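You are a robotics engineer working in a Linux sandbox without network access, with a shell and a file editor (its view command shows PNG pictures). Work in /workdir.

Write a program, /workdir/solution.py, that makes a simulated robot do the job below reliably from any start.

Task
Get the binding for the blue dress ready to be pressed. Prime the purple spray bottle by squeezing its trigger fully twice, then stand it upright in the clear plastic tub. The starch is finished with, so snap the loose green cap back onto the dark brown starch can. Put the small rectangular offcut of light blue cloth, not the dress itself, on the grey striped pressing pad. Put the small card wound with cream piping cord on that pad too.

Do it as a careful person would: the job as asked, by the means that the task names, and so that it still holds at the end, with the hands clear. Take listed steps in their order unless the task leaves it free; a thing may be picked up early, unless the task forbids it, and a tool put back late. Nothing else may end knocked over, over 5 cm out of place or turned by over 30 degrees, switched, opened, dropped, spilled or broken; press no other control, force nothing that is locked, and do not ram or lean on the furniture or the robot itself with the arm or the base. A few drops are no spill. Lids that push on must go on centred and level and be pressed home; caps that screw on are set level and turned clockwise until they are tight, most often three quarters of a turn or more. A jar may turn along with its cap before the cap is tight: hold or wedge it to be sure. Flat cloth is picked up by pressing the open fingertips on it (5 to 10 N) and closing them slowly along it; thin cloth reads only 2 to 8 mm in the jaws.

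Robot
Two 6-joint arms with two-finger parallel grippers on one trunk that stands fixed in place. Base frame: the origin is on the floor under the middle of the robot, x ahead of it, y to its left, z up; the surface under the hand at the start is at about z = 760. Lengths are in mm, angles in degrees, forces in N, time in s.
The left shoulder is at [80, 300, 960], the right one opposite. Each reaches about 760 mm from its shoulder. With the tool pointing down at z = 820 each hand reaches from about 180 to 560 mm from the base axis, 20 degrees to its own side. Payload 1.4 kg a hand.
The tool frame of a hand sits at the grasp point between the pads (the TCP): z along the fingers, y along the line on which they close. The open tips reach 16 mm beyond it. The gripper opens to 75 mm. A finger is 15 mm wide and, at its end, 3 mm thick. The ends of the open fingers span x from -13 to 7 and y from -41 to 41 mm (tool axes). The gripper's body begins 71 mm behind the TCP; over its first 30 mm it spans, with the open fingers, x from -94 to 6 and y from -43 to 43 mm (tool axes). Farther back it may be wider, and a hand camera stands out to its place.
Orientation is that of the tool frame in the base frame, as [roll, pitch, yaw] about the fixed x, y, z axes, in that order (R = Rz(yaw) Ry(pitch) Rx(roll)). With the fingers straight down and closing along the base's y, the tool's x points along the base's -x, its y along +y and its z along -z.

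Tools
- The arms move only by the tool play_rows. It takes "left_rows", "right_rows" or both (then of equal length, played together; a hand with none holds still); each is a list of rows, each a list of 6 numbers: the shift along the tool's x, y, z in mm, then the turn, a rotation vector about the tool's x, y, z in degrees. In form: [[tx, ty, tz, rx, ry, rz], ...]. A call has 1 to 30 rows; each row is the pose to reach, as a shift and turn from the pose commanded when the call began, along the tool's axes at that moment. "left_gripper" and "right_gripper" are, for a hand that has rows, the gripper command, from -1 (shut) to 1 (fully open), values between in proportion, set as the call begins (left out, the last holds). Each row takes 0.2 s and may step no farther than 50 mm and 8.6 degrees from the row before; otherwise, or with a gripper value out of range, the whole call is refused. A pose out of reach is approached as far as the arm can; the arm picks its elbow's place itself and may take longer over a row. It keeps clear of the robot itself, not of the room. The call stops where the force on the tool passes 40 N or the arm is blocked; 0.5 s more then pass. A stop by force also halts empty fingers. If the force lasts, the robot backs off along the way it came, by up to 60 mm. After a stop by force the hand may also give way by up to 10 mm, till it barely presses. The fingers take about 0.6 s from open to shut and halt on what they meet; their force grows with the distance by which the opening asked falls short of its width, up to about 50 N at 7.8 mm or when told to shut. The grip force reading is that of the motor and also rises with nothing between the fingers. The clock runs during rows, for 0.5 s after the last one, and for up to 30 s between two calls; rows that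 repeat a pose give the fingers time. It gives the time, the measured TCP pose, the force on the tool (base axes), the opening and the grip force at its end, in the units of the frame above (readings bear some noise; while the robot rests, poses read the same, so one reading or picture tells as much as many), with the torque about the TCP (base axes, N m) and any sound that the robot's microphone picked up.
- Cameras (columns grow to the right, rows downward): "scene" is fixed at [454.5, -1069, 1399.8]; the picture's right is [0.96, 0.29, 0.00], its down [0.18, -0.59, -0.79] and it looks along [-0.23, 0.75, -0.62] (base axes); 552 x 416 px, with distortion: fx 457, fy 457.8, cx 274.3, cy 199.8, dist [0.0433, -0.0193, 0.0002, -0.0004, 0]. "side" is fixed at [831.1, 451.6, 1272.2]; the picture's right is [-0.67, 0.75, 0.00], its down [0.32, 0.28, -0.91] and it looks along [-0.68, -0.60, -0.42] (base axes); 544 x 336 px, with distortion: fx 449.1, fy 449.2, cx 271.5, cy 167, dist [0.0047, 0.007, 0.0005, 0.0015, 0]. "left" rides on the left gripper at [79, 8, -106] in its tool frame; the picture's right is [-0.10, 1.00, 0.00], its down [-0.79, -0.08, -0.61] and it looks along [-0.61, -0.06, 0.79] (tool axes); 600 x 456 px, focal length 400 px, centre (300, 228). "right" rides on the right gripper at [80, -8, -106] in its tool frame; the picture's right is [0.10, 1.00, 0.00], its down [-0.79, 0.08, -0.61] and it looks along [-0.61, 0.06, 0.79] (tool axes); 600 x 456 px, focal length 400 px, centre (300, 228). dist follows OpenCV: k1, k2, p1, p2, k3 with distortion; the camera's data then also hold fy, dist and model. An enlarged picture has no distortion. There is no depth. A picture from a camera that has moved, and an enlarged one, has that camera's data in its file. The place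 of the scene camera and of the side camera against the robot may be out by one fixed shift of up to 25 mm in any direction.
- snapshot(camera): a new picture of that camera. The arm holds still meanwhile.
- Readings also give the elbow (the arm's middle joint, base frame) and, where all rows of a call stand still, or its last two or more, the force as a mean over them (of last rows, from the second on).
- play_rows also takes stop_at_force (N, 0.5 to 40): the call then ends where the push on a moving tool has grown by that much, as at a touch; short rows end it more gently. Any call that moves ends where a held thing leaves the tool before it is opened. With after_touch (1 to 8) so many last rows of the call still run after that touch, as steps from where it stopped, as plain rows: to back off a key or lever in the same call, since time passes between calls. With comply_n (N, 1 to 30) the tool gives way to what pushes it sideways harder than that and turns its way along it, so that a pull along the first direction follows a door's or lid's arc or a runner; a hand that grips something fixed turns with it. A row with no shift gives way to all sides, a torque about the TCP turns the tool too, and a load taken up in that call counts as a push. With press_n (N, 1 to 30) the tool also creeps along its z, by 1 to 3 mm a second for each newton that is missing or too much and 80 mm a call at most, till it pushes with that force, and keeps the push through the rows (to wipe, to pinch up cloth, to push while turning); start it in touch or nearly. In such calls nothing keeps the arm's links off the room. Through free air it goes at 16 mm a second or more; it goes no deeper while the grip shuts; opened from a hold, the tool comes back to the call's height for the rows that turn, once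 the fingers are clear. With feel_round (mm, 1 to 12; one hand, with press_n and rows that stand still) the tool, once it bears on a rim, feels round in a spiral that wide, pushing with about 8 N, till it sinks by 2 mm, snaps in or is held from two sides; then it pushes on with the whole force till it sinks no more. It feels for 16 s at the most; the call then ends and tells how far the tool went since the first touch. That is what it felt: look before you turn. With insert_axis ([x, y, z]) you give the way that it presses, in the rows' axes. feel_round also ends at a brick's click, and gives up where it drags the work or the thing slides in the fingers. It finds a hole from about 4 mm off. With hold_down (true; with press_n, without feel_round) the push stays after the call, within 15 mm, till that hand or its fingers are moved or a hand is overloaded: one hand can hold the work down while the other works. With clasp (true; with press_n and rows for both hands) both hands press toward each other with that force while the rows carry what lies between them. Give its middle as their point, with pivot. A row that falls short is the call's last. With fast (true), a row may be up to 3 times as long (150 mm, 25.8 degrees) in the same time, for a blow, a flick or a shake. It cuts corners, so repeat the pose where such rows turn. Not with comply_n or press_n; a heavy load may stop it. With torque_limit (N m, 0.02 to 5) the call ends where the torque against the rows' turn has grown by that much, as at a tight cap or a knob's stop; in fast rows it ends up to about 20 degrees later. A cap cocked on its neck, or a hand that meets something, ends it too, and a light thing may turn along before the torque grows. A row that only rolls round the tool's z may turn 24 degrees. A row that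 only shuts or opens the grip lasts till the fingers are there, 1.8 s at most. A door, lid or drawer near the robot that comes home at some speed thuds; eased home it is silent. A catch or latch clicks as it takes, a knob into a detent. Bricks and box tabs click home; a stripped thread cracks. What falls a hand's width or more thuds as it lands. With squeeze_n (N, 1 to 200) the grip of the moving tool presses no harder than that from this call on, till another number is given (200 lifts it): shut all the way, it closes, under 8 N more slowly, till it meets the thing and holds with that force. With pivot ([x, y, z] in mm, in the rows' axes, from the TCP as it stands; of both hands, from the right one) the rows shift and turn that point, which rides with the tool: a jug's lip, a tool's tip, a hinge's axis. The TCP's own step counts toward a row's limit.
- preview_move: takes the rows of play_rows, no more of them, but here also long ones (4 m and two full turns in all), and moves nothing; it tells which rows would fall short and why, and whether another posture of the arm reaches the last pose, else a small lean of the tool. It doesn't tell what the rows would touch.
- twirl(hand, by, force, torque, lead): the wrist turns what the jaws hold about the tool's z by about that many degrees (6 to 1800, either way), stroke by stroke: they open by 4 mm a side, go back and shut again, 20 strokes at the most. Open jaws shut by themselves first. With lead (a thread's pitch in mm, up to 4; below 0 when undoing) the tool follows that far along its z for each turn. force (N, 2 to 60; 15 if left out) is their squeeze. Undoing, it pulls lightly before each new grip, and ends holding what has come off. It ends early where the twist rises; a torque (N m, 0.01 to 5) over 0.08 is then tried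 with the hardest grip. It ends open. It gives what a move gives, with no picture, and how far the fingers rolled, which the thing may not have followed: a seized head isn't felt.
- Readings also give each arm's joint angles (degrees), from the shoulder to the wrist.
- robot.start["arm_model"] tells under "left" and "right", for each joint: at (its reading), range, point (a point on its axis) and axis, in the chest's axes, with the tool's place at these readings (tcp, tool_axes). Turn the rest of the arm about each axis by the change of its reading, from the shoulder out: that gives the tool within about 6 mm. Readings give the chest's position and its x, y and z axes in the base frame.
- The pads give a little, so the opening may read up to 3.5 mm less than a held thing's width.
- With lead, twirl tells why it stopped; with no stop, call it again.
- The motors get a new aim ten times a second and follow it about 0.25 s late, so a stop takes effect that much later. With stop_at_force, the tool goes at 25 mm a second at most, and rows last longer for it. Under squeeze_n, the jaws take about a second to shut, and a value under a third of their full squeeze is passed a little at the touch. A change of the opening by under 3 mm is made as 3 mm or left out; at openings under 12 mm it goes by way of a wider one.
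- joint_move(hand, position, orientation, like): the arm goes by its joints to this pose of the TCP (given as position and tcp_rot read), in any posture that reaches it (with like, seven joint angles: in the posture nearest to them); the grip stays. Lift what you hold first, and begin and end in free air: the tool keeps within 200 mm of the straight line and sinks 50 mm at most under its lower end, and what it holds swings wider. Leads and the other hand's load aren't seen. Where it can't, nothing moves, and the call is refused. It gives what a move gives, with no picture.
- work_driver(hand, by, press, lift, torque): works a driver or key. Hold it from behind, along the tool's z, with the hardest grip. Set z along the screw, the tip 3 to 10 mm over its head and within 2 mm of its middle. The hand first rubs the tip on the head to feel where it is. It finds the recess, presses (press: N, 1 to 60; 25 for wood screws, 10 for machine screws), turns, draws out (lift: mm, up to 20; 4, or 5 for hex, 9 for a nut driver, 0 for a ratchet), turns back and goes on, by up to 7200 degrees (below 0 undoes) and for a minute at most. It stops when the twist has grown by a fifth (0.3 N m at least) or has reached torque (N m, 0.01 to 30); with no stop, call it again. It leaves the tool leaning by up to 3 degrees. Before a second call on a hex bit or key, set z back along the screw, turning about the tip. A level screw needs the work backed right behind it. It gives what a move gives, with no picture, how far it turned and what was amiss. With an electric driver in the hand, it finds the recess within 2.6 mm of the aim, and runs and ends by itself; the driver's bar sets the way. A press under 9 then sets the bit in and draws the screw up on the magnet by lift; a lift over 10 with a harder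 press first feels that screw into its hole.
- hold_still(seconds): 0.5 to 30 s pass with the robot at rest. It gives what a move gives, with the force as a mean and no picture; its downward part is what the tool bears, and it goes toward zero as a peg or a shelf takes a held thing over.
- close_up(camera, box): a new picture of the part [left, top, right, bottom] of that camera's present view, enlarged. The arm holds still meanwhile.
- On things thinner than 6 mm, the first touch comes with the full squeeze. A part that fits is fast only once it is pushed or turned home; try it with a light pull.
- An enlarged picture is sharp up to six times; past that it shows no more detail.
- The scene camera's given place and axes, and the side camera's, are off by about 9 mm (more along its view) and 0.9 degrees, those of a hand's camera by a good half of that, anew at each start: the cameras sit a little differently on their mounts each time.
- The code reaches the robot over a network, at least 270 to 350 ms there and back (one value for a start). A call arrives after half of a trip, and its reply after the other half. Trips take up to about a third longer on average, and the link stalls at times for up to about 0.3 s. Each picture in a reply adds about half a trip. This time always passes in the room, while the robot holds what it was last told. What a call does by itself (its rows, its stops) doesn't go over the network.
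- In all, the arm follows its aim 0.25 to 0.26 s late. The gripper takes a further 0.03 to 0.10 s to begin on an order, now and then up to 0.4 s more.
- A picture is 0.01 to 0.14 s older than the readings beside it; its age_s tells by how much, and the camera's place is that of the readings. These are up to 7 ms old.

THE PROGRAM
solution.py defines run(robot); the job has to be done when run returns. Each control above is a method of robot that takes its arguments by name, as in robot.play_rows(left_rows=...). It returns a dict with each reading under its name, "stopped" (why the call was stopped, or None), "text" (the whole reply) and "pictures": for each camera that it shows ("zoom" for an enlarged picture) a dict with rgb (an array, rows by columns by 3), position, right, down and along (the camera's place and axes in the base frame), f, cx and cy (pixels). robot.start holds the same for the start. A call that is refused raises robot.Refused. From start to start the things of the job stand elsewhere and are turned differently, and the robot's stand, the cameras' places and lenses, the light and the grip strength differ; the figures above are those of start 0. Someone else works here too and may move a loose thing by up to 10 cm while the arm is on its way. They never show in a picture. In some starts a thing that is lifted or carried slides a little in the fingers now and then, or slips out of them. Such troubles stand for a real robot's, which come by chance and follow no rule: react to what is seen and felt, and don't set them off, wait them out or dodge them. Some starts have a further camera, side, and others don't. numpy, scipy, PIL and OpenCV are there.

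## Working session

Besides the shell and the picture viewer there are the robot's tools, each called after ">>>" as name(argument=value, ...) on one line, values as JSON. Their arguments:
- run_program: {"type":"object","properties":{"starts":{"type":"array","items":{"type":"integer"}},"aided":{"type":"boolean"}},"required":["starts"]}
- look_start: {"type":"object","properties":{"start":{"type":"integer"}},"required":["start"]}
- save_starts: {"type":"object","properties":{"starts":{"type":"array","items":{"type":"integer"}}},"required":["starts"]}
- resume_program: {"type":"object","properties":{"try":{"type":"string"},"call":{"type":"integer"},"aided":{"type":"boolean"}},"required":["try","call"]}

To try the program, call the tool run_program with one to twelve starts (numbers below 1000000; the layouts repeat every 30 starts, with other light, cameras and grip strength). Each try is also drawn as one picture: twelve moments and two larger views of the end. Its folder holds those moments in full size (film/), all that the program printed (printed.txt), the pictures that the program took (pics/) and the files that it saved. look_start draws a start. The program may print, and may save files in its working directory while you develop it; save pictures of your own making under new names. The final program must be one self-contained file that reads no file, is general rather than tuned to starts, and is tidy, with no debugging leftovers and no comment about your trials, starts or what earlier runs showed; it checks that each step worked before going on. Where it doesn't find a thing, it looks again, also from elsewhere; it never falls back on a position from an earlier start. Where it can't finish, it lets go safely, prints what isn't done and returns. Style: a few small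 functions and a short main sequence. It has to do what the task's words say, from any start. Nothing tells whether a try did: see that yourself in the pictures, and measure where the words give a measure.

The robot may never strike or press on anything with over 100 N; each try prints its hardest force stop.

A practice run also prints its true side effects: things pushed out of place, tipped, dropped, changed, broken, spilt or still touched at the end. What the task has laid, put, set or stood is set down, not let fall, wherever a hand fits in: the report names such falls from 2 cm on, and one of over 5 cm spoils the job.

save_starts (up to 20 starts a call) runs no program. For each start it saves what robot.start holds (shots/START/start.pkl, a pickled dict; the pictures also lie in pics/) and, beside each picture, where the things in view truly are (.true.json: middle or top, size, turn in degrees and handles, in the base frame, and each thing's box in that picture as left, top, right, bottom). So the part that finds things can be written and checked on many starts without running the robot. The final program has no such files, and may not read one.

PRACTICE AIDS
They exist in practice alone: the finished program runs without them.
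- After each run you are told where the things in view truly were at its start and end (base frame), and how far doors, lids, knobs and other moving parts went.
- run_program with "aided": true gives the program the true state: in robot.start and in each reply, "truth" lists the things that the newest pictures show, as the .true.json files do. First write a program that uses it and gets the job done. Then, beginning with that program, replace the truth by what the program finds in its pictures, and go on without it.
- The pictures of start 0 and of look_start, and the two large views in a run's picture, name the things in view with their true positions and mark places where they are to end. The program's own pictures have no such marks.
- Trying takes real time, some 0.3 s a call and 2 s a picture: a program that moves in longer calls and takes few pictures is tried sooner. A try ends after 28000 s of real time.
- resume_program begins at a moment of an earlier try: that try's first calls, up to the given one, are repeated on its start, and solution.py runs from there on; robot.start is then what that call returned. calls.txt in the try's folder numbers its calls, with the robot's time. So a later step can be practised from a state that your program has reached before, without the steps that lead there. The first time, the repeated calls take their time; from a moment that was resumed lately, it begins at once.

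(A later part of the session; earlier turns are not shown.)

View /workdir/view/s3.png

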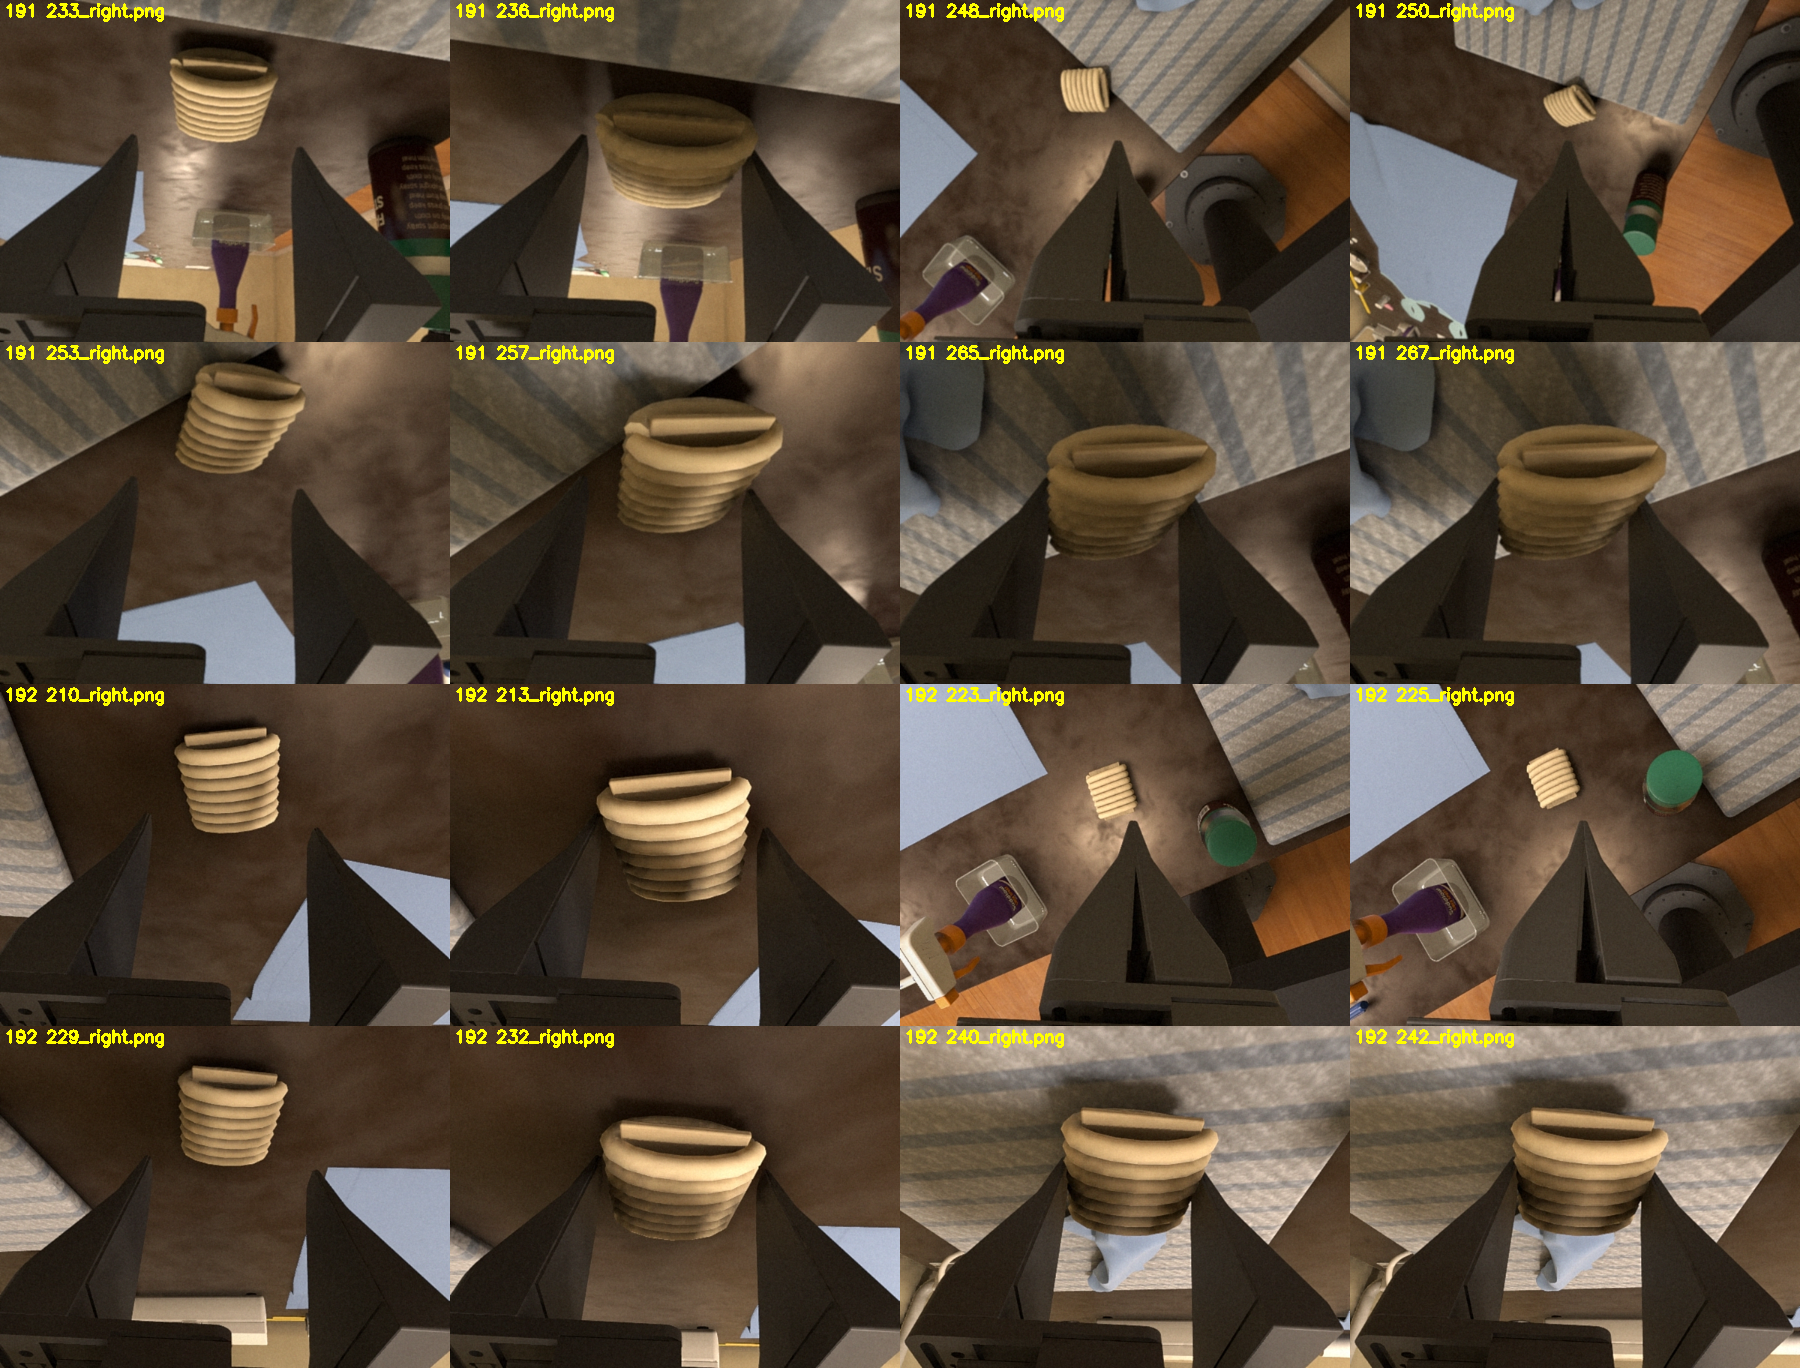

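```bash
cd /workdir; cmp solution.py dev/solution_028.py && echo same; wc -l solution.py; python -m py_compile solution.py && echo compiles; grep -n -i -E "open\(|pickle|truth|imwrite|\.save\(|np\.load" solution.py; ls; ls dev | head -80
```

```text
same
1651 solution.py
compiles
__pycache__
dev
pics
runs
shots
solution.py
start0
view
after.txt
ba0.py
ba_005_start11.pkl
ba_005_start3.pkl
ba_005_start4.pkl
before.txt
c1.py
c2.py
c3.py
c4.py
c5.py
c6.py
c7.py
c8.py
cal.pkl
card_glances.pkl
cl.py
common.py
e1.py
e10.py
e2.py
e3.py
e4.py
e5.py
e6.py
e7.py
e8.py
e9.py
ed.py
f1.py
f2.py
f3.py
fake.py
fit0.py
g1.py
g2.py
g3.py
g4.py
g5.py
g6.py
g7.py
k1.py
k2.py
k3.py
k4.py
kin.py
kin0.py
lg.sh
lib.py
lt.sh
m.pkl
m1.py
m3a.txt
m3b.txt
mc.py
mc1.txt
mc2.txt
mc3.py
mk.py
p1.py
p2.py
pf.sh
q1.py
q2.py
r1.py
s1.py
solution_028.py
src
src_017
src_019
src_021
src_024
src_026
src_027
src_028
st.py
t1.py
t2.py
t3.py
t4.py
```

```bash
cd /workdir; grep -n -E "^(def|class) " solution.py | wc -l; tail -n 90 solution.py
```

```text
110
                for point in sorted(pad_spots(room, 70), key=cost)[:12] for yaw in range(-90, 91, 30)]

    arm, grasp, goal = fetch(room, "card", CARD_GRASPS, goals, 30, "pad")
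    carry(room, arm, shift(z=16) @ goal)
    set_down(room, arm, goal, grasp.opening)


# ---------------------------------------------------------------- the job

def primed(room):
    return room.squeezes >= 2


def stowed(room):
    return ground(room.poses, place(room.poses["bottle"])) == TABLE + TUB_FLOOR and "bottle" not in room.fallen


def capped(room):
    return room.snapped and room.poses["cap"][2, 3] > TABLE + CAP_SEAT - 15


def offcut_on_pad(room):
    return (inset(room.poses["pad"], room.offcut) > 0).mean() > 0.97 and "offcut" not in room.fallen


def card_on_pad(room):
    return inset(room.poses["pad"], place(room.poses["card"])) > 40 and "card" not in room.fallen


# Each step: what it is for, how it is done, how it is checked, and the things to look at for that.
STEPS = [("priming the spray bottle", prime_bottle, primed, ["bottle"]),
         ("standing the spray bottle in the tub", stow_bottle, stowed, ["bottle", "tub"]),
         ("capping the starch can", cap_can, capped, ["cap"]),
         ("putting the offcut on the pad", lay_offcut, offcut_on_pad, ["offcut", "pad"]),
         ("putting the card of cord on the pad", lay_card, card_on_pad, ["card", "pad"])]


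def put_back(room, arm):
    """Set the load down where it came from, or on bare table near there."""
    for goal in [arm.origin, *itertools.islice(free_places(room, arm.load, place(arm.origin), (50, 100)), 6)]:
        with contextlib.suppress(Trouble):
            if arm.load:
                carry(room, arm, shift(z=16) @ goal)
                set_down(room, arm, goal, arm.grasp.opening)


def free_hands(room):
    for arm in room.arms:
        with contextlib.suppress(Trouble, room.robot.Refused):
            if arm.load in SHAPES:
                put_back(room, arm)
            if arm.load or room.clearance(arm, arm.joints) < 15:
                let_go(room, arm, min(FULL_OPENING, arm.opening + 25) if arm.load else arm.opening)


def look_again(room, names):
    views = locate(room, names[0])
    for name in names[1:]:
        if not spot(room, name, views):
            locate(room, name)


def achieve(room, step, done, names):
    """Try a step until the pictures show that it has worked; False if it never does."""
    for attempt in range(5):
        try:
            if attempt:
                look_again(room, names)
            if not done(room):
                step(room)
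                look_again(room, names)
            if done(room):
                return True
        except (Trouble, room.robot.Refused) as trouble:
            print(f"Trouble: {trouble}.")
            free_hands(room)
    return False


def run(robot):
    room = Room(robot)
    try:
        survey(room)
        undone = [title for title, *step in STEPS if not achieve(room, *step)]
    except (Trouble, robot.Refused) as trouble:
        print(f"Trouble: {trouble}.")
        undone = [title for title, *_ in STEPS]
    for arm in room.arms:
        room.park(arm)
    print(f"Not done: {'; '.join(undone)}." if undone else "All done.")
```

>>> run_program(starts=[198,199,200,201,202,203,204,205,206,207,208,209])

```text
start 198: the program ran to its end; ended at 439 s after 194 calls; force stops 0; side effects: none; picture: runs/029_start198/film.png
truly, at the start (base frame, mm): small spray bottle middle [533.0, 96.0, 861.0], turned 50.0 degrees; small spray bottle trigger middle [514.0, 73.0, 918.0], turned to -0.0 degrees (shut 0.0, open 20.0); notions tub top [460.0, 230.0, 764.0], turned -4.0 degrees; starch can middle [374.0, -1.0, 823.0], turned -66.0 degrees; blue offcut middle [655.0, -104.0, 761.0], its own corners [[568.0, -163.0, 761.0], [735.0, -159.0, 767.0], [741.0, -54.0, 760.0], [574.0, -57.0, 760.0]], 100% lying open; pressing pad top [533.0, -310.0, 781.0], turned 0.0 degrees; card of piping cord middle [492.0, -108.0, 775.0], turned 20.0 degrees; spray button middle [374.0, -1.0, 891.0], slid to -0.0 (shut 0.0, open 2.0); starch can cap middle [390.0, 90.0, 777.0], turned -90.0 degrees; notions tub middle [460.0, 230.0, 785.0], turned 0.0 degrees; pressing pad middle [533.0, -310.0, 772.0], turned 0.0 degrees
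truly, at the end (base frame, mm): small spray bottle middle [451.0, 227.0, 865.0], turned 0.0 degrees; small spray bottle trigger middle [421.0, 227.0, 921.0], turned to -0.0 degrees (shut 0.0, open 20.0); notions tub top [460.0, 230.0, 763.0], turned -4.0 degrees; starch can middle [374.0, -1.0, 823.0], turned -66.0 degrees; blue offcut middle [563.0, -305.0, 787.0], its own corners [[502.0, -339.0, 782.0], [636.0, -350.0, 791.0], [636.0, -248.0, 780.0], [522.0, -290.0, 781.0]], 74% lying open; pressing pad top [533.0, -310.0, 781.0], turned 0.0 degrees; card of piping cord middle [455.0, -237.0, 794.0], turned 19.0 degrees; spray button middle [374.0, -1.0, 891.0], slid to -0.0 (shut 0.0, open 2.0); starch can cap middle [374.0, -1.0, 884.0], turned -134.0 degrees; notions tub middle [460.0, 230.0, 785.0], turned 0.0 degrees; marker pen middle [400.0, 550.0, 769.0], turned -90.0 degrees; pressing pad middle [533.0, -310.0, 772.0], turned 0.0 degrees
truly, parts that move: small spray bottle trigger turns from 0 (shut) to 20 (open) degrees: -0 at the start, -0 to 20 on the way, -0 at the end; spray button slides from 0 (shut) to 2 (open) mm: -0 at the start, -0 to -0 on the way, -0 at the end; bobbin cover slides from 0 (shut) to 38 (open) mm: 0 at the start, 0 to 0 on the way, 0 at the end; start button slides from 0 (shut) to 2 (open) mm: -0 at the start, -0 to -0 on the way, -0 at the end; reverse lever slides from 0 (shut) to 12 (open) mm: -0 at the start, -0 to -0 on the way, -0 at the end; stitch pattern dial turns from 0 (shut) to 90 (open) degrees: 0 at the start, 0 to 0 on the way, 0 at the end; stitch length dial turns from 0 (shut) to 180 (open) degrees: 0 at the start, 0 to 0 on the way, 0 at the end
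All done.

start 199: the program ran to its end; ended at 400 s after 173 calls; force stops 0; side effects: none; picture: runs/029_start199/film.png
truly, at the start (base frame, mm): small spray bottle middle [481.0, 66.0, 861.0], turned -11.0 degrees; small spray bottle trigger middle [452.0, 71.0, 918.0], turned to -0.0 degrees (shut 0.0, open 20.0); notions tub top [410.0, 180.0, 764.0], turned -4.0 degrees; starch can middle [320.0, -58.0, 823.0], turned 25.0 degrees; blue offcut middle [605.0, -154.0, 761.0], its own corners [[518.0, -214.0, 761.0], [685.0, -209.0, 767.0], [691.0, -104.0, 760.0], [524.0, -107.0, 760.0]], 100% lying open; pressing pad top [483.0, -360.0, 781.0], turned 0.0 degrees; card of piping cord middle [451.0, -99.0, 775.0], turned 0.0 degrees; spray button middle [320.0, -58.0, 891.0], slid to -0.0 (shut 0.0, open 2.0); marker pen middle [350.0, 500.0, 769.0], turned -90.0 degrees; pressing pad middle [483.0, -360.0, 772.0], turned 0.0 degrees; starch can cap middle [340.0, 40.0, 777.0], turned -90.0 degrees; purple clip jaw middle [350.0, 698.0, 772.0], turned to -0.0 degrees (shut 0.0, open 32.0); fabric clip middle [350.0, 697.0, 764.0], turned -90.0 degrees; notions tub middle [410.0, 180.0, 785.0], turned 0.0 degrees; sewing pin middle [560.0, 665.0, 761.0], turned 78.0 degrees; empty bobbin middle [350.0, 800.0, 766.0], turned -90.0 degrees
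truly, at the end (base frame, mm): small spray bottle middle [402.0, 177.0, 865.0], turned 0.0 degrees; small spray bottle trigger middle [373.0, 177.0, 921.0], turned to -0.0 degrees (shut 0.0, open 20.0); starch can middle [320.0, -59.0, 823.0], turned 25.0 degrees; blue offcut middle [510.0, -345.0, 785.0], its own corners [[421.0, -381.0, 783.0], [568.0, -391.0, 782.0], [594.0, -299.0, 780.0], [468.0, -313.0, 781.0]], 87% lying open; pressing pad top [483.0, -360.0, 781.0], turned 0.0 degrees; card of piping cord middle [370.0, -285.0, 794.0], turned 0.0 degrees; starch can cap middle [320.0, -59.0, 884.0], turned -118.0 degrees; notions tub middle [410.0, 180.0, 785.0], turned 0.0 degrees; marker pen middle [350.0, 500.0, 769.0], turned -90.0 degrees; pressing pad middle [483.0, -360.0, 772.0], turned 0.0 degrees
truly, parts that move: small spray bottle trigger turns from 0 (shut) to 20 (open) degrees: -0 at the start, -0 to 20 on the way, -0 at the end; spray button slides from 0 (shut) to 2 (open) mm: -0 at the start, -0 to -0 on the way, -0 at the end; purple clip jaw turns from 0 (shut) to 32 (open) degrees: -0 at the start, -0 to -0 on the way, -0 at the end; bobbin cover slides from 0 (shut) to 38 (open) mm: 0 at the start, 0 to 0 on the way, 0 at the end; middle desk pedestal drawer slides from 0 (shut) to 455 (open) mm: 0 at the start, 0 to 0 on the way, 0 at the end; start button slides from 0 (shut) to 2 (open) mm: -0 at the start, -0 to -0 on the way, -0 at the end; reverse lever slides from 0 (shut) to 12 (open) mm: -0 at the start, -0 to -0 on the way, -0 at the end; stitch pattern dial turns from 0 (shut) to 90 (open) degrees: 0 at the start, 0 to 0 on the way, 0 at the end
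All done.

start 200: the program ran to its end; ended at 443 s after 194 calls; force stops 0; side effects: none; picture: runs/029_start200/film.png
truly, at the start (base frame, mm): small spray bottle middle [495.0, 55.0, 861.0], turned 99.0 degrees; small spray bottle trigger middle [499.0, 25.0, 918.0], turned to -0.0 degrees (shut 0.0, open 20.0); notions tub top [460.0, 280.0, 764.0], turned -4.0 degrees; starch can middle [415.0, 44.0, 823.0], turned 71.0 degrees; blue offcut middle [655.0, -54.0, 761.0], its own corners [[568.0, -114.0, 761.0], [735.0, -109.0, 767.0], [741.0, -4.0, 760.0], [574.0, -7.0, 760.0]], 100% lying open; pressing pad top [533.0, -260.0, 781.0], turned 0.0 degrees; card of piping cord middle [422.0, -61.0, 775.0], turned 91.0 degrees; spray button middle [415.0, 44.0, 891.0], slid to -0.0 (shut 0.0, open 2.0); starch can cap middle [390.0, 140.0, 777.0], turned -90.0 degrees; notions tub middle [460.0, 280.0, 785.0], turned 0.0 degrees; pressing pad middle [533.0, -260.0, 772.0], turned 0.0 degrees
truly, at the end (base frame, mm): small spray bottle middle [469.0, 277.0, 865.0], turned -180.0 degrees; small spray bottle trigger middle [498.0, 277.0, 921.0], turned to -0.0 degrees (shut 0.0, open 20.0); notions tub top [460.0, 280.0, 763.0], turned -4.0 degrees; starch can middle [414.0, 45.0, 823.0], turned 71.0 degrees; blue offcut middle [576.0, -263.0, 787.0], its own corners [[498.0, -255.0, 784.0], [639.0, -292.0, 782.0], [659.0, -227.0, 781.0], [535.0, -254.0, 781.0]], 75% lying open; pressing pad top [533.0, -260.0, 781.0], turned 0.0 degrees; card of piping cord middle [421.0, -186.0, 794.0], turned 91.0 degrees; starch can cap middle [414.0, 45.0, 884.0], turned -75.0 degrees; notions tub middle [460.0, 280.0, 785.0], turned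 0.0 degrees; pressing pad middle [533.0, -260.0, 772.0], turned 0.0 degrees
truly, parts that move: small spray bottle trigger turns from 0 (shut) to 20 (open) degrees: -0 at the start, -0 to 20 on the way, -0 at the end; spray button slides from 0 (shut) to 2 (open) mm: -0 at the start, -0 to -0 on the way, -0 at the end; top desk pedestal drawer slides from 0 (shut) to 455 (open) mm: 0 at the start, 0 to 0 on the way, 0 at the end; bobbin cover slides from 0 (shut) to 38 (open) mm: 0 at the start, 0 to 0 on the way, 0 at the end; middle desk pedestal drawer slides from 0 (shut) to 455 (open) mm: 0 at the start, 0 to 0 on the way, 0 at the end; start button slides from 0 (shut) to 2 (open) mm: -0 at the start, -0 to -0 on the way, -0 at the end; reverse lever slides from 0 (shut) to 12 (open) mm: -0 at the start, -0 to -0 on the way, -0 at the end; stitch pattern dial turns from 0 (shut) to 90 (open) degrees: 0 at the start, 0 to 0 on the way, 0 at the end
All done.

start 201: the program ran to its end; ended at 429 s after 199 calls; force stops 0; side effects: none; picture: runs/029_start201/film.png
truly, at the start (base frame, mm): small spray bottle middle [467.0, 72.0, 861.0], turned 23.0 degrees; small spray bottle trigger middle [440.0, 61.0, 918.0], turned to -0.0 degrees (shut 0.0, open 20.0); notions tub top [410.0, 180.0, 764.0], turned -4.0 degrees; starch can middle [453.0, -63.0, 823.0], turned 145.0 degrees; blue offcut middle [605.0, -154.0, 761.0], its own corners [[518.0, -214.0, 761.0], [685.0, -209.0, 767.0], [691.0, -104.0, 760.0], [524.0, -107.0, 760.0]], 100% lying open; pressing pad top [483.0, -360.0, 781.0], turned 0.0 degrees; card of piping cord middle [341.0, -81.0, 775.0], turned 125.0 degrees; spray button middle [453.0, -63.0, 891.0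], slid to -0.0 (shut 0.0, open 2.0); marker pen middle [350.0, 500.0, 769.0], turned -90.0 degrees; starch can cap middle [340.0, 40.0, 777.0], turned -90.0 degrees; purple clip jaw middle [350.0, 698.0, 772.0], turned to -0.0 degrees (shut 0.0, open 32.0); fabric clip middle [350.0, 697.0, 764.0], turned -90.0 degrees; pressing pad middle [483.0, -360.0, 772.0], turned 0.0 degrees; notions tub middle [410.0, 180.0, 785.0], turned 0.0 degrees
truly, at the end (base frame, mm): small spray bottle middle [401.0, 176.0, 865.0], turned -1.0 degrees; small spray bottle trigger middle [371.0, 176.0, 921.0], turned to -0.0 degrees (shut 0.0, open 20.0); starch can middle [455.0, -63.0, 823.0], turned 144.0 degrees; blue offcut middle [518.0, -351.0, 787.0], its own corners [[457.0, -382.0, 782.0], [568.0, -377.0, 782.0], [598.0, -300.0, 781.0], [467.0, -332.0, 781.0]], 78% lying open; pressing pad top [483.0, -360.0, 781.0], turned 0.0 degrees; card of piping cord middle [374.0, -287.0, 794.0], turned 95.0 degrees; notions tub middle [410.0, 180.0, 785.0], turned 0.0 degrees; marker pen middle [350.0, 500.0, 769.0], turned -90.0 degrees; spray button middle [455.0, -63.0, 891.0], slid to -0.0 (shut 0.0, open 2.0); starch can cap middle [455.0, -63.0, 884.0], turned -124.0 degrees; pressing pad middle [483.0, -360.0, 772.0], turned 0.0 degrees
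truly, parts that move: small spray bottle trigger turns from 0 (shut) to 20 (open) degrees: -0 at the start, -0 to 20 on the way, -0 at the end; spray button slides from 0 (shut) to 2 (open) mm: -0 at the start, -0 to -0 on the way, -0 at the end; purple clip jaw turns from 0 (shut) to 32 (open) degrees: -0 at the start, -0 to -0 on the way, -0 at the end; top desk pedestal drawer slides from 0 (shut) to 455 (open) mm: 0 at the start, 0 to 0 on the way, 0 at the end; bobbin cover slides from 0 (shut) to 38 (open) mm: 0 at the start, 0 to 0 on the way, 0 at the end; start button slides from 0 (shut) to 2 (open) mm: -0 at the start, -0 to -0 on the way, -0 at the end; stitch pattern dial turns from 0 (shut) to 90 (open) degrees: 0 at the start, 0 to 0 on the way, 0 at the end; stitch length dial turns from 0 (shut) to 180 (open) degrees: 0 at the start, 0 to 0 on the way, 0 at the end
All done.

start 202: the program ran to its end; ended at 423 s after 196 calls; force stops 0; side effects: none; picture: runs/029_start202/film.png
truly, at the start (base frame, mm): small spray bottle middle [457.0, 150.0, 861.0], turned 135.0 degrees; small spray bottle trigger middle [478.0, 129.0, 918.0], turned to -0.0 degrees (shut 0.0, open 20.0); notions tub top [410.0, 280.0, 764.0], turned -4.0 degrees; starch can middle [379.0, 3.0, 823.0], turned -96.0 degrees; blue offcut middle [605.0, -54.0, 761.0], its own corners [[518.0, -114.0, 761.0], [685.0, -109.0, 767.0], [691.0, -4.0, 760.0], [524.0, -7.0, 760.0]], 100% lying open; pressing pad top [483.0, -260.0, 781.0], turned 0.0 degrees; card of piping cord middle [461.0, -30.0, 775.0], turned 97.0 degrees; spray button middle [379.0, 3.0, 891.0], slid to -0.0 (shut 0.0, open 2.0); marker pen middle [350.0, 600.0, 769.0],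 turned -90.0 degrees; starch can cap middle [340.0, 140.0, 777.0], turned -90.0 degrees; notions tub middle [410.0, 280.0, 785.0], turned 0.0 degrees; pressing pad middle [483.0, -260.0, 772.0], turned 0.0 degrees
truly, at the end (base frame, mm): small spray bottle middle [419.0, 279.0, 865.0], turned 180.0 degrees; small spray bottle trigger middle [449.0, 279.0, 921.0], turned to -0.0 degrees (shut 0.0, open 20.0); notions tub top [410.0, 280.0, 763.0], turned -4.0 degrees; starch can middle [379.0, 3.0, 823.0], turned -95.0 degrees; blue offcut middle [520.0, -251.0, 786.0], its own corners [[429.0, -280.0, 797.0], [588.0, -308.0, 788.0], [603.0, -205.0, 780.0], [475.0, -206.0, 780.0]], 86% lying open; pressing pad top [483.0, -260.0, 781.0], turned 0.0 degrees; card of piping cord middle [411.0, -184.0, 794.0], turned 97.0 degrees; notions tub middle [410.0, 280.0, 785.0], turned 0.0 degrees; starch can cap middle [379.0, 3.0, 884.0], turned -91.0 degrees; pressing pad middle [483.0, -260.0, 772.0], turned 0.0 degrees; marker pen middle [350.0, 600.0, 769.0], turned -90.0 degrees
truly, parts that move: small spray bottle trigger turns from 0 (shut) to 20 (open) degrees: -0 at the start, -0 to 20 on the way, -0 at the end; spray button slides from 0 (shut) to 2 (open) mm: -0 at the start, -0 to -0 on the way, -0 at the end; bobbin cover slides from 0 (shut) to 38 (open) mm: 0 at the start, 0 to 0 on the way, 0 at the end; start button slides from 0 (shut) to 2 (open) mm: -0 at the start, -0 to -0 on the way, -0 at the end; reverse lever slides from 0 (shut) to 12 (open) mm: -0 at the start, -0 to -0 on the way, -0 at the end; stitch pattern dial turns from 0 (shut) to 90 (open) degrees: 0 at the start, 0 to 0 on the way, 0 at the end; stitch length dial turns from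 0 (shut) to 180 (open) degrees: 0 at the start, 0 to 0 on the way, 0 at the end; presser foot lever turns from 0 (shut) to 20 (open) degrees: 14 at the start, 14 to 14 on the way, 14 at the end
All done.

start 203: the program ran to its end; ended at 432 s after 199 calls; force stops 0; side effects: none; picture: runs/029_start203/film.png
truly, at the start (base frame, mm): small spray bottle middle [460.0, 84.0, 861.0], turned -89.0 degrees; small spray bottle trigger middle [459.0, 114.0, 918.0], turned to -0.0 degrees (shut 0.0, open 20.0); notions tub top [360.0, 230.0, 764.0], turned -4.0 degrees; starch can middle [364.0, 22.0, 823.0], turned 105.0 degrees; blue offcut middle [556.0, -103.0, 761.0], its own corners [[469.0, -163.0, 761.0], [636.0, -158.0, 766.0], [642.0, -54.0, 760.0], [475.0, -56.0, 760.0]], 100% lying open; pressing pad top [433.0, -310.0, 781.0], turned 0.0 degrees; card of piping cord middle [438.0, -114.0, 775.0], turned -168.0 degrees; spray button middle [364.0, 22.0, 891.0], slid to -0.0 (shut 0.0, open 2.0); starch can cap middle [290.0, 90.0, 777.0], turned -90.0 degrees; notions tub middle [360.0, 230.0, 785.0], turned 0.0 degrees; pressing pad middle [433.0, -310.0, 772.0], turned 0.0 degrees
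truly, at the end (base frame, mm): small spray bottle middle [353.0, 224.0, 865.0], turned -1.0 degrees; small spray bottle trigger middle [323.0, 224.0, 921.0], turned to -0.0 degrees (shut 0.0, open 20.0); notions tub top [360.0, 230.0, 763.0], turned -4.0 degrees; starch can middle [366.0, 23.0, 823.0], turned 105.0 degrees; blue offcut middle [457.0, -308.0, 787.0], its own corners [[376.0, -321.0, 783.0], [517.0, -351.0, 783.0], [541.0, -274.0, 781.0], [427.0, -258.0, 780.0]], 73% lying open; pressing pad top [433.0, -310.0, 781.0], turned 0.0 degrees; card of piping cord middle [358.0, -236.0, 794.0], turned -167.0 degrees; notions tub middle [360.0, 230.0, 785.0], turned 0.0 degrees; spray button middle [366.0, 23.0, 891.0], slid to -0.0 (shut 0.0, open 2.0); starch can cap middle [366.0, 23.0, 884.0], turned -120.0 degrees; pressing pad middle [433.0, -310.0, 772.0], turned 0.0 degrees; marker pen middle [300.0, 550.0, 769.0], turned -90.0 degrees
truly, parts that move: small spray bottle trigger turns from 0 (shut) to 20 (open) degrees: -0 at the start, -0 to 20 on the way, -0 at the end; spray button slides from 0 (shut) to 2 (open) mm: -0 at the start, -0 to -0 on the way, -0 at the end
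All done.

start 204: the program ran to its end; ended at 513 s after 221 calls; force stops 0; side effects: none; picture: runs/029_start204/film.png
truly, at the start (base frame, mm): small spray bottle middle [481.0, 104.0, 861.0], turned -43.0 degrees; small spray bottle trigger middle [460.0, 125.0, 918.0], turned to -0.0 degrees (shut 0.0, open 20.0); notions tub top [410.0, 280.0, 764.0], turned -4.0 degrees; starch can middle [461.0, 1.0, 823.0], turned -1.0 degrees; blue offcut middle [605.0, -54.0, 761.0], its own corners [[518.0, -114.0, 761.0], [685.0, -109.0, 767.0], [691.0, -4.0, 760.0], [524.0, -7.0, 760.0]], 100% lying open; pressing pad top [483.0, -260.0, 781.0], turned 0.0 degrees; card of piping cord middle [311.0, -29.0, 775.0], turned -110.0 degrees; starch can cap middle [340.0, 140.0, 777.0], turned -90.0 degrees; spray button middle [461.0, 1.0, 891.0], slid to -0.0 (shut 0.0, open 2.0); notions tub middle [410.0, 280.0, 785.0], turned 0.0 degrees; pressing pad middle [483.0, -260.0, 772.0], turned 0.0 degrees
truly, at the end (base frame, mm): small spray bottle middle [404.0, 276.0, 865.0], turned -1.0 degrees; small spray bottle trigger middle [374.0, 276.0, 921.0], turned to -0.0 degrees (shut 0.0, open 20.0); notions tub top [410.0, 280.0, 763.0], turned -4.0 degrees; starch can middle [461.0, 1.0, 823.0], turned -1.0 degrees; blue offcut middle [522.0, -247.0, 791.0], its own corners [[464.0, -261.0, 782.0], [590.0, -281.0, 785.0], [596.0, -200.0, 782.0], [470.0, -245.0, 784.0]], 60% lying open; pressing pad top [483.0, -260.0, 781.0], turned 0.0 degrees; card of piping cord middle [408.0, -186.0, 794.0], turned -127.0 degrees; notions tub middle [410.0, 280.0, 785.0], turned 0.0 degrees; pressing pad middle [483.0, -260.0, 772.0], turned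 0.0 degrees; starch can cap middle [461.0, 1.0, 884.0], turned -121.0 degrees; marker pen middle [350.0, 600.0, 769.0], turned -90.0 degrees
truly, parts that move: small spray bottle trigger turns from 0 (shut) to 20 (open) degrees: -0 at the start, -0 to 20 on the way, -0 at the end; spray button slides from 0 (shut) to 2 (open) mm: -0 at the start, -0 to -0 on the way, -0 at the end; top desk pedestal drawer slides from 0 (shut) to 455 (open) mm: 0 at the start, 0 to 0 on the way, 0 at the end; bobbin cover slides from 0 (shut) to 38 (open) mm: 0 at the start, 0 to 0 on the way, 0 at the end; middle desk pedestal drawer slides from 0 (shut) to 455 (open) mm: 0 at the start, 0 to 0 on the way, 0 at the end; stitch pattern dial turns from 0 (shut) to 90 (open) degrees: 0 at the start, 0 to 0 on the way, 0 at the end; stitch length dial turns from 0 (shut) to 180 (open) degrees: 0 at the start, 0 to 0 on the way, 0 at the end; reverse lever slides from 0 (shut) to 12 (open) mm: -0 at the start, -0 to -0 on the way, -0 at the end
All done.

start 205: the program ran to its end; ended at 436 s after 200 calls; force stops 0; side effects: none; picture: runs/029_start205/film.png
truly, at the start (base frame, mm): small spray bottle middle [475.0, 49.0, 861.0], turned 86.0 degrees; small spray bottle trigger middle [473.0, 19.0, 918.0], turned to -0.0 degrees (shut 0.0, open 20.0); notions tub top [410.0, 180.0, 764.0], turned -4.0 degrees; starch can middle [387.0, -53.0, 823.0], turned -55.0 degrees; blue offcut middle [602.0, -155.0, 763.0], its own corners [[518.0, -214.0, 773.0], [679.0, -213.0, 764.0], [688.0, -108.0, 760.0], [527.0, -109.0, 781.0]], 100% lying open; pressing pad top [483.0, -360.0, 781.0], turned 0.0 degrees; card of piping cord middle [499.0,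 -145.0, 775.0], turned 82.0 degrees; spray button middle [387.0, -53.0, 891.0], slid to -0.0 (shut 0.0, open 2.0); marker pen middle [350.0, 500.0, 769.0], turned -90.0 degrees; starch can cap middle [340.0, 40.0, 777.0], turned -90.0 degrees; purple clip jaw middle [350.0, 698.0, 772.0], turned to -0.0 degrees (shut 0.0, open 32.0); fabric clip middle [350.0, 697.0, 764.0], turned -90.0 degrees; notions tub middle [410.0, 180.0, 785.0], turned 0.0 degrees; pressing pad middle [483.0, -360.0, 772.0], turned 0.0 degrees; sewing pin middle [560.0, 665.0, 761.0], turned 78.0 degrees
truly, at the end (base frame, mm): small spray bottle middle [402.0, 176.0, 865.0], turned 1.0 degrees; small spray bottle trigger middle [372.0, 175.0, 921.0], turned to -0.0 degrees (shut 0.0, open 20.0); notions tub top [410.0, 180.0, 763.0], turned -4.0 degrees; starch can middle [387.0, -53.0, 823.0], turned -55.0 degrees; blue offcut middle [488.0, -353.0, 789.0], its own corners [[417.0, -365.0, 782.0], [552.0, -403.0, 783.0], [550.0, -302.0, 780.0], [429.0, -299.0, 780.0]], 75% lying open; pressing pad top [483.0, -360.0, 781.0], turned 0.0 degrees; card of piping cord middle [372.0, -293.0, 795.0], turned 82.0 degrees; spray button middle [387.0, -53.0, 891.0], slid to -0.0 (shut 0.0, open 2.0); starch can cap middle [387.0, -53.0, 884.0], turned -105.0 degrees; notions tub middle [410.0, 180.0, 785.0], turned 0.0 degrees; marker pen middle [350.0, 500.0, 769.0], turned -90.0 degrees; pressing pad middle [483.0, -360.0, 772.0], turned 0.0 degrees
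truly, parts that move: small spray bottle trigger turns from 0 (shut) to 20 (open) degrees: -0 at the start, -0 to 20 on the way, -0 at the end; spray button slides from 0 (shut) to 2 (open) mm: -0 at the start, -0 to -0 on the way, -0 at the end; purple clip jaw turns from 0 (shut) to 32 (open) degrees: -0 at the start, -0 to -0 on the way, -0 at the end; bobbin cover slides from 0 (shut) to 38 (open) mm: 0 at the start, 0 to 0 on the way, 0 at the end; start button slides from 0 (shut) to 2 (open) mm: -0 at the start, -0 to -0 on the way, -0 at the end; stitch pattern dial turns from 0 (shut) to 90 (open) degrees: 0 at the start, 0 to 0 on the way, 0 at the end; stitch length dial turns from 0 (shut) to 180 (open) degrees: 0 at the start, 0 to 0 on the way, 0 at the end; reverse lever slides from 0 (shut) to 12 (open) mm: -0 at the start, -0 to -0 on the way, -0 at the end
All done.

start 206: the program ran to its end; ended at 454 s after 202 calls; force stops 0; side effects: none; picture: runs/029_start206/film.png
truly, at the start (base frame, mm): small spray bottle middle [461.0, -63.0, 861.0], turned 114.0 degrees; small spray bottle trigger middle [473.0, -90.0, 918.0], turned to -0.0 degrees (shut 0.0, open 20.0); notions tub top [410.0, 180.0, 764.0], turned -4.0 degrees; starch can middle [303.0, -69.0, 823.0], turned 104.0 degrees; blue offcut middle [605.0, -154.0, 761.0], its own corners [[518.0, -214.0, 761.0], [685.0, -208.0, 767.0], [691.0, -104.0, 760.0], [524.0, -107.0, 760.0]], 100% lying open; pressing pad top [483.0, -360.0, 781.0], turned 0.0 degrees; card of piping cord middle [410.0, -180.0, 775.0], turned -90.0 degrees; spray button middle [303.0, -69.0, 891.0], slid to -0.0 (shut 0.0, open 2.0); starch can cap middle [340.0, 40.0, 777.0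], turned -90.0 degrees; notions tub middle [410.0, 180.0, 785.0], turned 0.0 degrees; pressing pad middle [483.0, -360.0, 772.0], turned 0.0 degrees
truly, at the end (base frame, mm): small spray bottle middle [420.0, 175.0, 865.0], turned 179.0 degrees; small spray bottle trigger middle [450.0, 174.0, 921.0], turned to -0.0 degrees (shut 0.0, open 20.0); notions tub top [410.0, 180.0, 763.0], turned -4.0 degrees; starch can middle [303.0, -69.0, 823.0], turned 104.0 degrees; blue offcut middle [518.0, -352.0, 786.0], its own corners [[449.0, -384.0, 782.0], [592.0, -403.0, 783.0], [595.0, -298.0, 780.0], [473.0, -348.0, 783.0]], 78% lying open; pressing pad top [483.0, -360.0, 781.0], turned 0.0 degrees; card of piping cord middle [412.0, -287.0, 794.0], turned -90.0 degrees; starch can cap middle [303.0, -69.0, 884.0], turned -118.0 degrees; notions tub middle [410.0, 180.0, 785.0], turned 0.0 degrees; marker pen middle [350.0, 500.0, 769.0], turned -90.0 degrees; pressing pad middle [483.0, -360.0, 772.0], turned 0.0 degrees
truly, parts that move: small spray bottle trigger turns from 0 (shut) to 20 (open) degrees: -0 at the start, -0 to 20 on the way, -0 at the end; spray button slides from 0 (shut) to 2 (open) mm: -0 at the start, -0 to -0 on the way, -0 at the end; bobbin cover slides from 0 (shut) to 38 (open) mm: 0 at the start, 0 to 0 on the way, 0 at the end; reverse lever slides from 0 (shut) to 12 (open) mm: -0 at the start, -0 to -0 on the way, -0 at the end; presser foot lever turns from 0 (shut) to 20 (open) degrees: 14.6 at the start, 14.6 to 14.6 on the way, 14.6 at the end; stitch pattern dial turns from 0 (shut) to 90 (open) degrees: 0 at the start, 0 to 0 on the way, 0 at the end; stitch length dial turns from 0 (shut) to 180 (open) degrees: 0 at the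 start, 0 to 0 on the way, 0 at the end
All done.

start 207: the program ran to its end; ended at 448 s after 195 calls; force stops 0; side effects: none; picture: runs/029_start207/film.png
truly, at the start (base frame, mm): small spray bottle middle [511.0, 36.0, 861.0], turned -5.0 degrees; small spray bottle trigger middle [481.0, 38.0, 918.0], turned to -0.0 degrees (shut 0.0, open 20.0); notions tub top [460.0, 230.0, 764.0], turned -4.0 degrees; starch can middle [394.0, -53.0, 823.0], turned -91.0 degrees; blue offcut middle [655.0, -104.0, 761.0], its own corners [[568.0, -164.0, 761.0], [735.0, -159.0, 767.0], [741.0, -54.0, 760.0], [574.0, -57.0, 760.0]], 100% lying open; pressing pad top [533.0, -310.0, 781.0], turned 0.0 degrees; card of piping cord middle [486.0, -34.0, 775.0], turned 180.0 degrees; spray button middle [394.0, -53.0, 891.0], slid to -0.0 (shut 0.0, open 2.0); starch can cap middle [390.0, 90.0, 777.0], turned -90.0 degrees; notions tub middle [460.0, 230.0, 785.0], turned 0.0 degrees; pressing pad middle [533.0, -310.0, 772.0], turned 0.0 degrees
truly, at the end (base frame, mm): small spray bottle middle [450.0, 228.0, 865.0], turned 0.0 degrees; small spray bottle trigger middle [420.0, 228.0, 921.0], turned to -0.0 degrees (shut 0.0, open 20.0); notions tub top [460.0, 230.0, 763.0], turned -4.0 degrees; starch can middle [394.0, -53.0, 823.0], turned -91.0 degrees; blue offcut middle [563.0, -294.0, 786.0], its own corners [[510.0, -316.0, 782.0], [636.0, -345.0, 782.0], [640.0, -239.0, 780.0], [514.0, -278.0, 781.0]], 79% lying open; pressing pad top [533.0, -310.0, 781.0], turned 0.0 degrees; card of piping cord middle [419.0, -236.0, 794.0], turned -175.0 degrees; spray button middle [394.0, -53.0, 891.0], slid to -0.0 (shut 0.0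, open 2.0); starch can cap middle [394.0, -53.0, 884.0], turned -121.0 degrees; notions tub middle [460.0, 230.0, 785.0], turned 0.0 degrees; marker pen middle [400.0, 550.0, 769.0], turned -90.0 degrees; pressing pad middle [533.0, -310.0, 772.0], turned 0.0 degrees
truly, parts that move: small spray bottle trigger turns from 0 (shut) to 20 (open) degrees: -0 at the start, -0 to 20 on the way, -0 at the end; spray button slides from 0 (shut) to 2 (open) mm: -0 at the start, -0 to -0 on the way, -0 at the end; top desk pedestal drawer slides from 0 (shut) to 455 (open) mm: 0 at the start, 0 to 0 on the way, 0 at the end; bobbin cover slides from 0 (shut) to 38 (open) mm: 0 at the start, 0 to 0 on the way, 0 at the end; middle desk pedestal drawer slides from 0 (shut) to 455 (open) mm: 0 at the start, 0 to 0 on the way, 0 at the end; start button slides from 0 (shut) to 2 (open) mm: -0 at the start, -0 to -0 on the way, -0 at the end; reverse lever slides from 0 (shut) to 12 (open) mm: -0 at the start, -0 to -0 on the way, -0 at the end; stitch pattern dial turns from 0 (shut) to 90 (open) degrees: 0 at the start, 0 to 0 on the way, 0 at the end
All done.

start 208: the program ran to its end; ended at 444 s after 201 calls; force stops 0; side effects: none; picture: runs/029_start208/film.png
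truly, at the start (base frame, mm): small spray bottle middle [471.0, 132.0, 861.0], turned -18.0 degrees; small spray bottle trigger middle [443.0, 141.0, 918.0], turned to -0.0 degrees (shut 0.0, open 20.0); notions tub top [410.0, 280.0, 764.0], turned -4.0 degrees; starch can middle [305.0, 54.0, 823.0], turned 17.0 degrees; blue offcut middle [605.0, -54.0, 761.0], its own corners [[518.0, -114.0, 761.0], [685.0, -109.0, 767.0], [691.0, -4.0, 760.0], [524.0, -7.0, 760.0]], 100% lying open; pressing pad top [483.0, -260.0, 781.0], turned 0.0 degrees; card of piping cord middle [453.0, -58.0, 775.0], turned 95.0 degrees; spray button middle [305.0, 54.0, 891.0], slid to -0.0 (shut 0.0, open 2.0); starch can cap middle [340.0, 140.0, 777.0], turned -90.0 degrees; notions tub middle [410.0, 280.0, 785.0], turned 0.0 degrees; pressing pad middle [483.0, -260.0, 772.0], turned 0.0 degrees
truly, at the end (base frame, mm): small spray bottle middle [407.0, 277.0, 865.0], turned 0.0 degrees; small spray bottle trigger middle [377.0, 277.0, 921.0], turned to -0.0 degrees (shut 0.0, open 20.0); notions tub top [410.0, 280.0, 763.0], turned -4.0 degrees; starch can middle [305.0, 54.0, 823.0], turned 16.0 degrees; blue offcut middle [510.0, -248.0, 786.0], its own corners [[459.0, -255.0, 782.0], [579.0, -303.0, 783.0], [585.0, -198.0, 780.0], [465.0, -233.0, 781.0]], 74% lying open; pressing pad top [483.0, -260.0, 781.0], turned 0.0 degrees; card of piping cord middle [376.0, -187.0, 794.0], turned 96.0 degrees; starch can cap middle [305.0, 54.0, 884.0], turned -136.0 degrees; notions tub middle [410.0, 280.0, 785.0], turned 0.0 degrees; pressing pad middle [483.0, -260.0, 772.0], turned 0.0 degrees; marker pen middle [350.0, 600.0, 769.0], turned -90.0 degrees
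truly, parts that move: small spray bottle trigger turns from 0 (shut) to 20 (open) degrees: -0 at the start, -0 to 20 on the way, -0 at the end; spray button slides from 0 (shut) to 2 (open) mm: -0 at the start, -0 to -0 on the way, -0 at the end; top desk pedestal drawer slides from 0 (shut) to 455 (open) mm: 0 at the start, 0 to 0 on the way, 0 at the end; bobbin cover slides from 0 (shut) to 38 (open) mm: 0 at the start, 0 to 0 on the way, 0 at the end; start button slides from 0 (shut) to 2 (open) mm: -0 at the start, -0 to -0 on the way, -0 at the end; middle desk pedestal drawer slides from 0 (shut) to 455 (open) mm: 0 at the start, 0 to 0 on the way, 0 at the end; reverse lever slides from 0 (shut) to 12 (open) mm: -0 at the start, -0 to -0 on the way, -0 at the end; presser foot lever turns from 0 (shut) to 20 (open) degrees: 14 at the start, 14 to 14 on the way, 14 at the end
All done.

start 209: the program ran to its end; ended at 427 s after 193 calls; force stops 0; side effects: none; picture: runs/029_start209/film.png
truly, at the start (base frame, mm): small spray bottle middle [424.0, 37.0, 861.0], turned 27.0 degrees; small spray bottle trigger middle [397.0, 23.0, 918.0], turned to -0.0 degrees (shut 0.0, open 20.0); notions tub top [360.0, 230.0, 764.0], turned -4.0 degrees; starch can middle [281.0, -98.0, 823.0], turned -162.0 degrees; blue offcut middle [555.0, -104.0, 761.0], its own corners [[468.0, -164.0, 761.0], [635.0, -159.0, 767.0], [641.0, -54.0, 760.0], [474.0, -57.0, 760.0]], 100% lying open; pressing pad top [433.0, -310.0, 781.0], turned 0.0 degrees; card of piping cord middle [420.0, -99.0, 775.0], turned 141.0 degrees; spray button middle [281.0, -98.0, 891.0], slid to -0.0 (shut 0.0, open 2.0); marker pen middle [300.0, 550.0,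 769.0], turned -90.0 degrees; pressing pad middle [433.0, -310.0, 772.0], turned 0.0 degrees; notions tub middle [360.0, 230.0, 785.0], turned 0.0 degrees; starch can cap middle [290.0, 90.0, 777.0], turned -90.0 degrees; sewing pin middle [510.0, 715.0, 761.0], turned 78.0 degrees
truly, at the end (base frame, mm): small spray bottle middle [354.0, 223.0, 865.0], turned -1.0 degrees; small spray bottle trigger middle [325.0, 224.0, 921.0], turned to -0.0 degrees (shut 0.0, open 20.0); notions tub top [360.0, 230.0, 763.0], turned -4.0 degrees; starch can middle [283.0, -98.0, 823.0], turned -162.0 degrees; blue offcut middle [463.0, -302.0, 788.0], its own corners [[417.0, -294.0, 781.0], [523.0, -343.0, 784.0], [546.0, -269.0, 781.0], [408.0, -256.0, 780.0]], 72% lying open; pressing pad top [433.0, -310.0, 781.0], turned 0.0 degrees; card of piping cord middle [322.0, -236.0, 794.0], turned 142.0 degrees; starch can cap middle [283.0, -98.0, 884.0], turned -75.0 degrees; notions tub middle [360.0, 230.0, 785.0], turned 0.0 degrees; pressing pad middle [433.0, -310.0, 772.0], turned 0.0 degrees; marker pen middle [300.0, 550.0, 769.0], turned -90.0 degrees
truly, parts that move: small spray bottle trigger turns from 0 (shut) to 20 (open) degrees: -0 at the start, -0 to 20 on the way, -0 at the end; spray button slides from 0 (shut) to 2 (open) mm: -0 at the start, -0 to -0 on the way, -0 at the end; bobbin cover slides from 0 (shut) to 38 (open) mm: 0 at the start, 0 to 0 on the way, 0 at the end; reverse lever slides from 0 (shut) to 12 (open) mm: -0 at the start, -0 to -0 on the way, -0 at the end; stitch pattern dial turns from 0 (shut) to 90 (open) degrees: 0 at the start, 0 to 0 on the way, 0 at the end; stitch length dial turns from 0 (shut) to 180 (open) degrees: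 0 at the start, 0 to 0 on the way, 0 at the end
All done.
```

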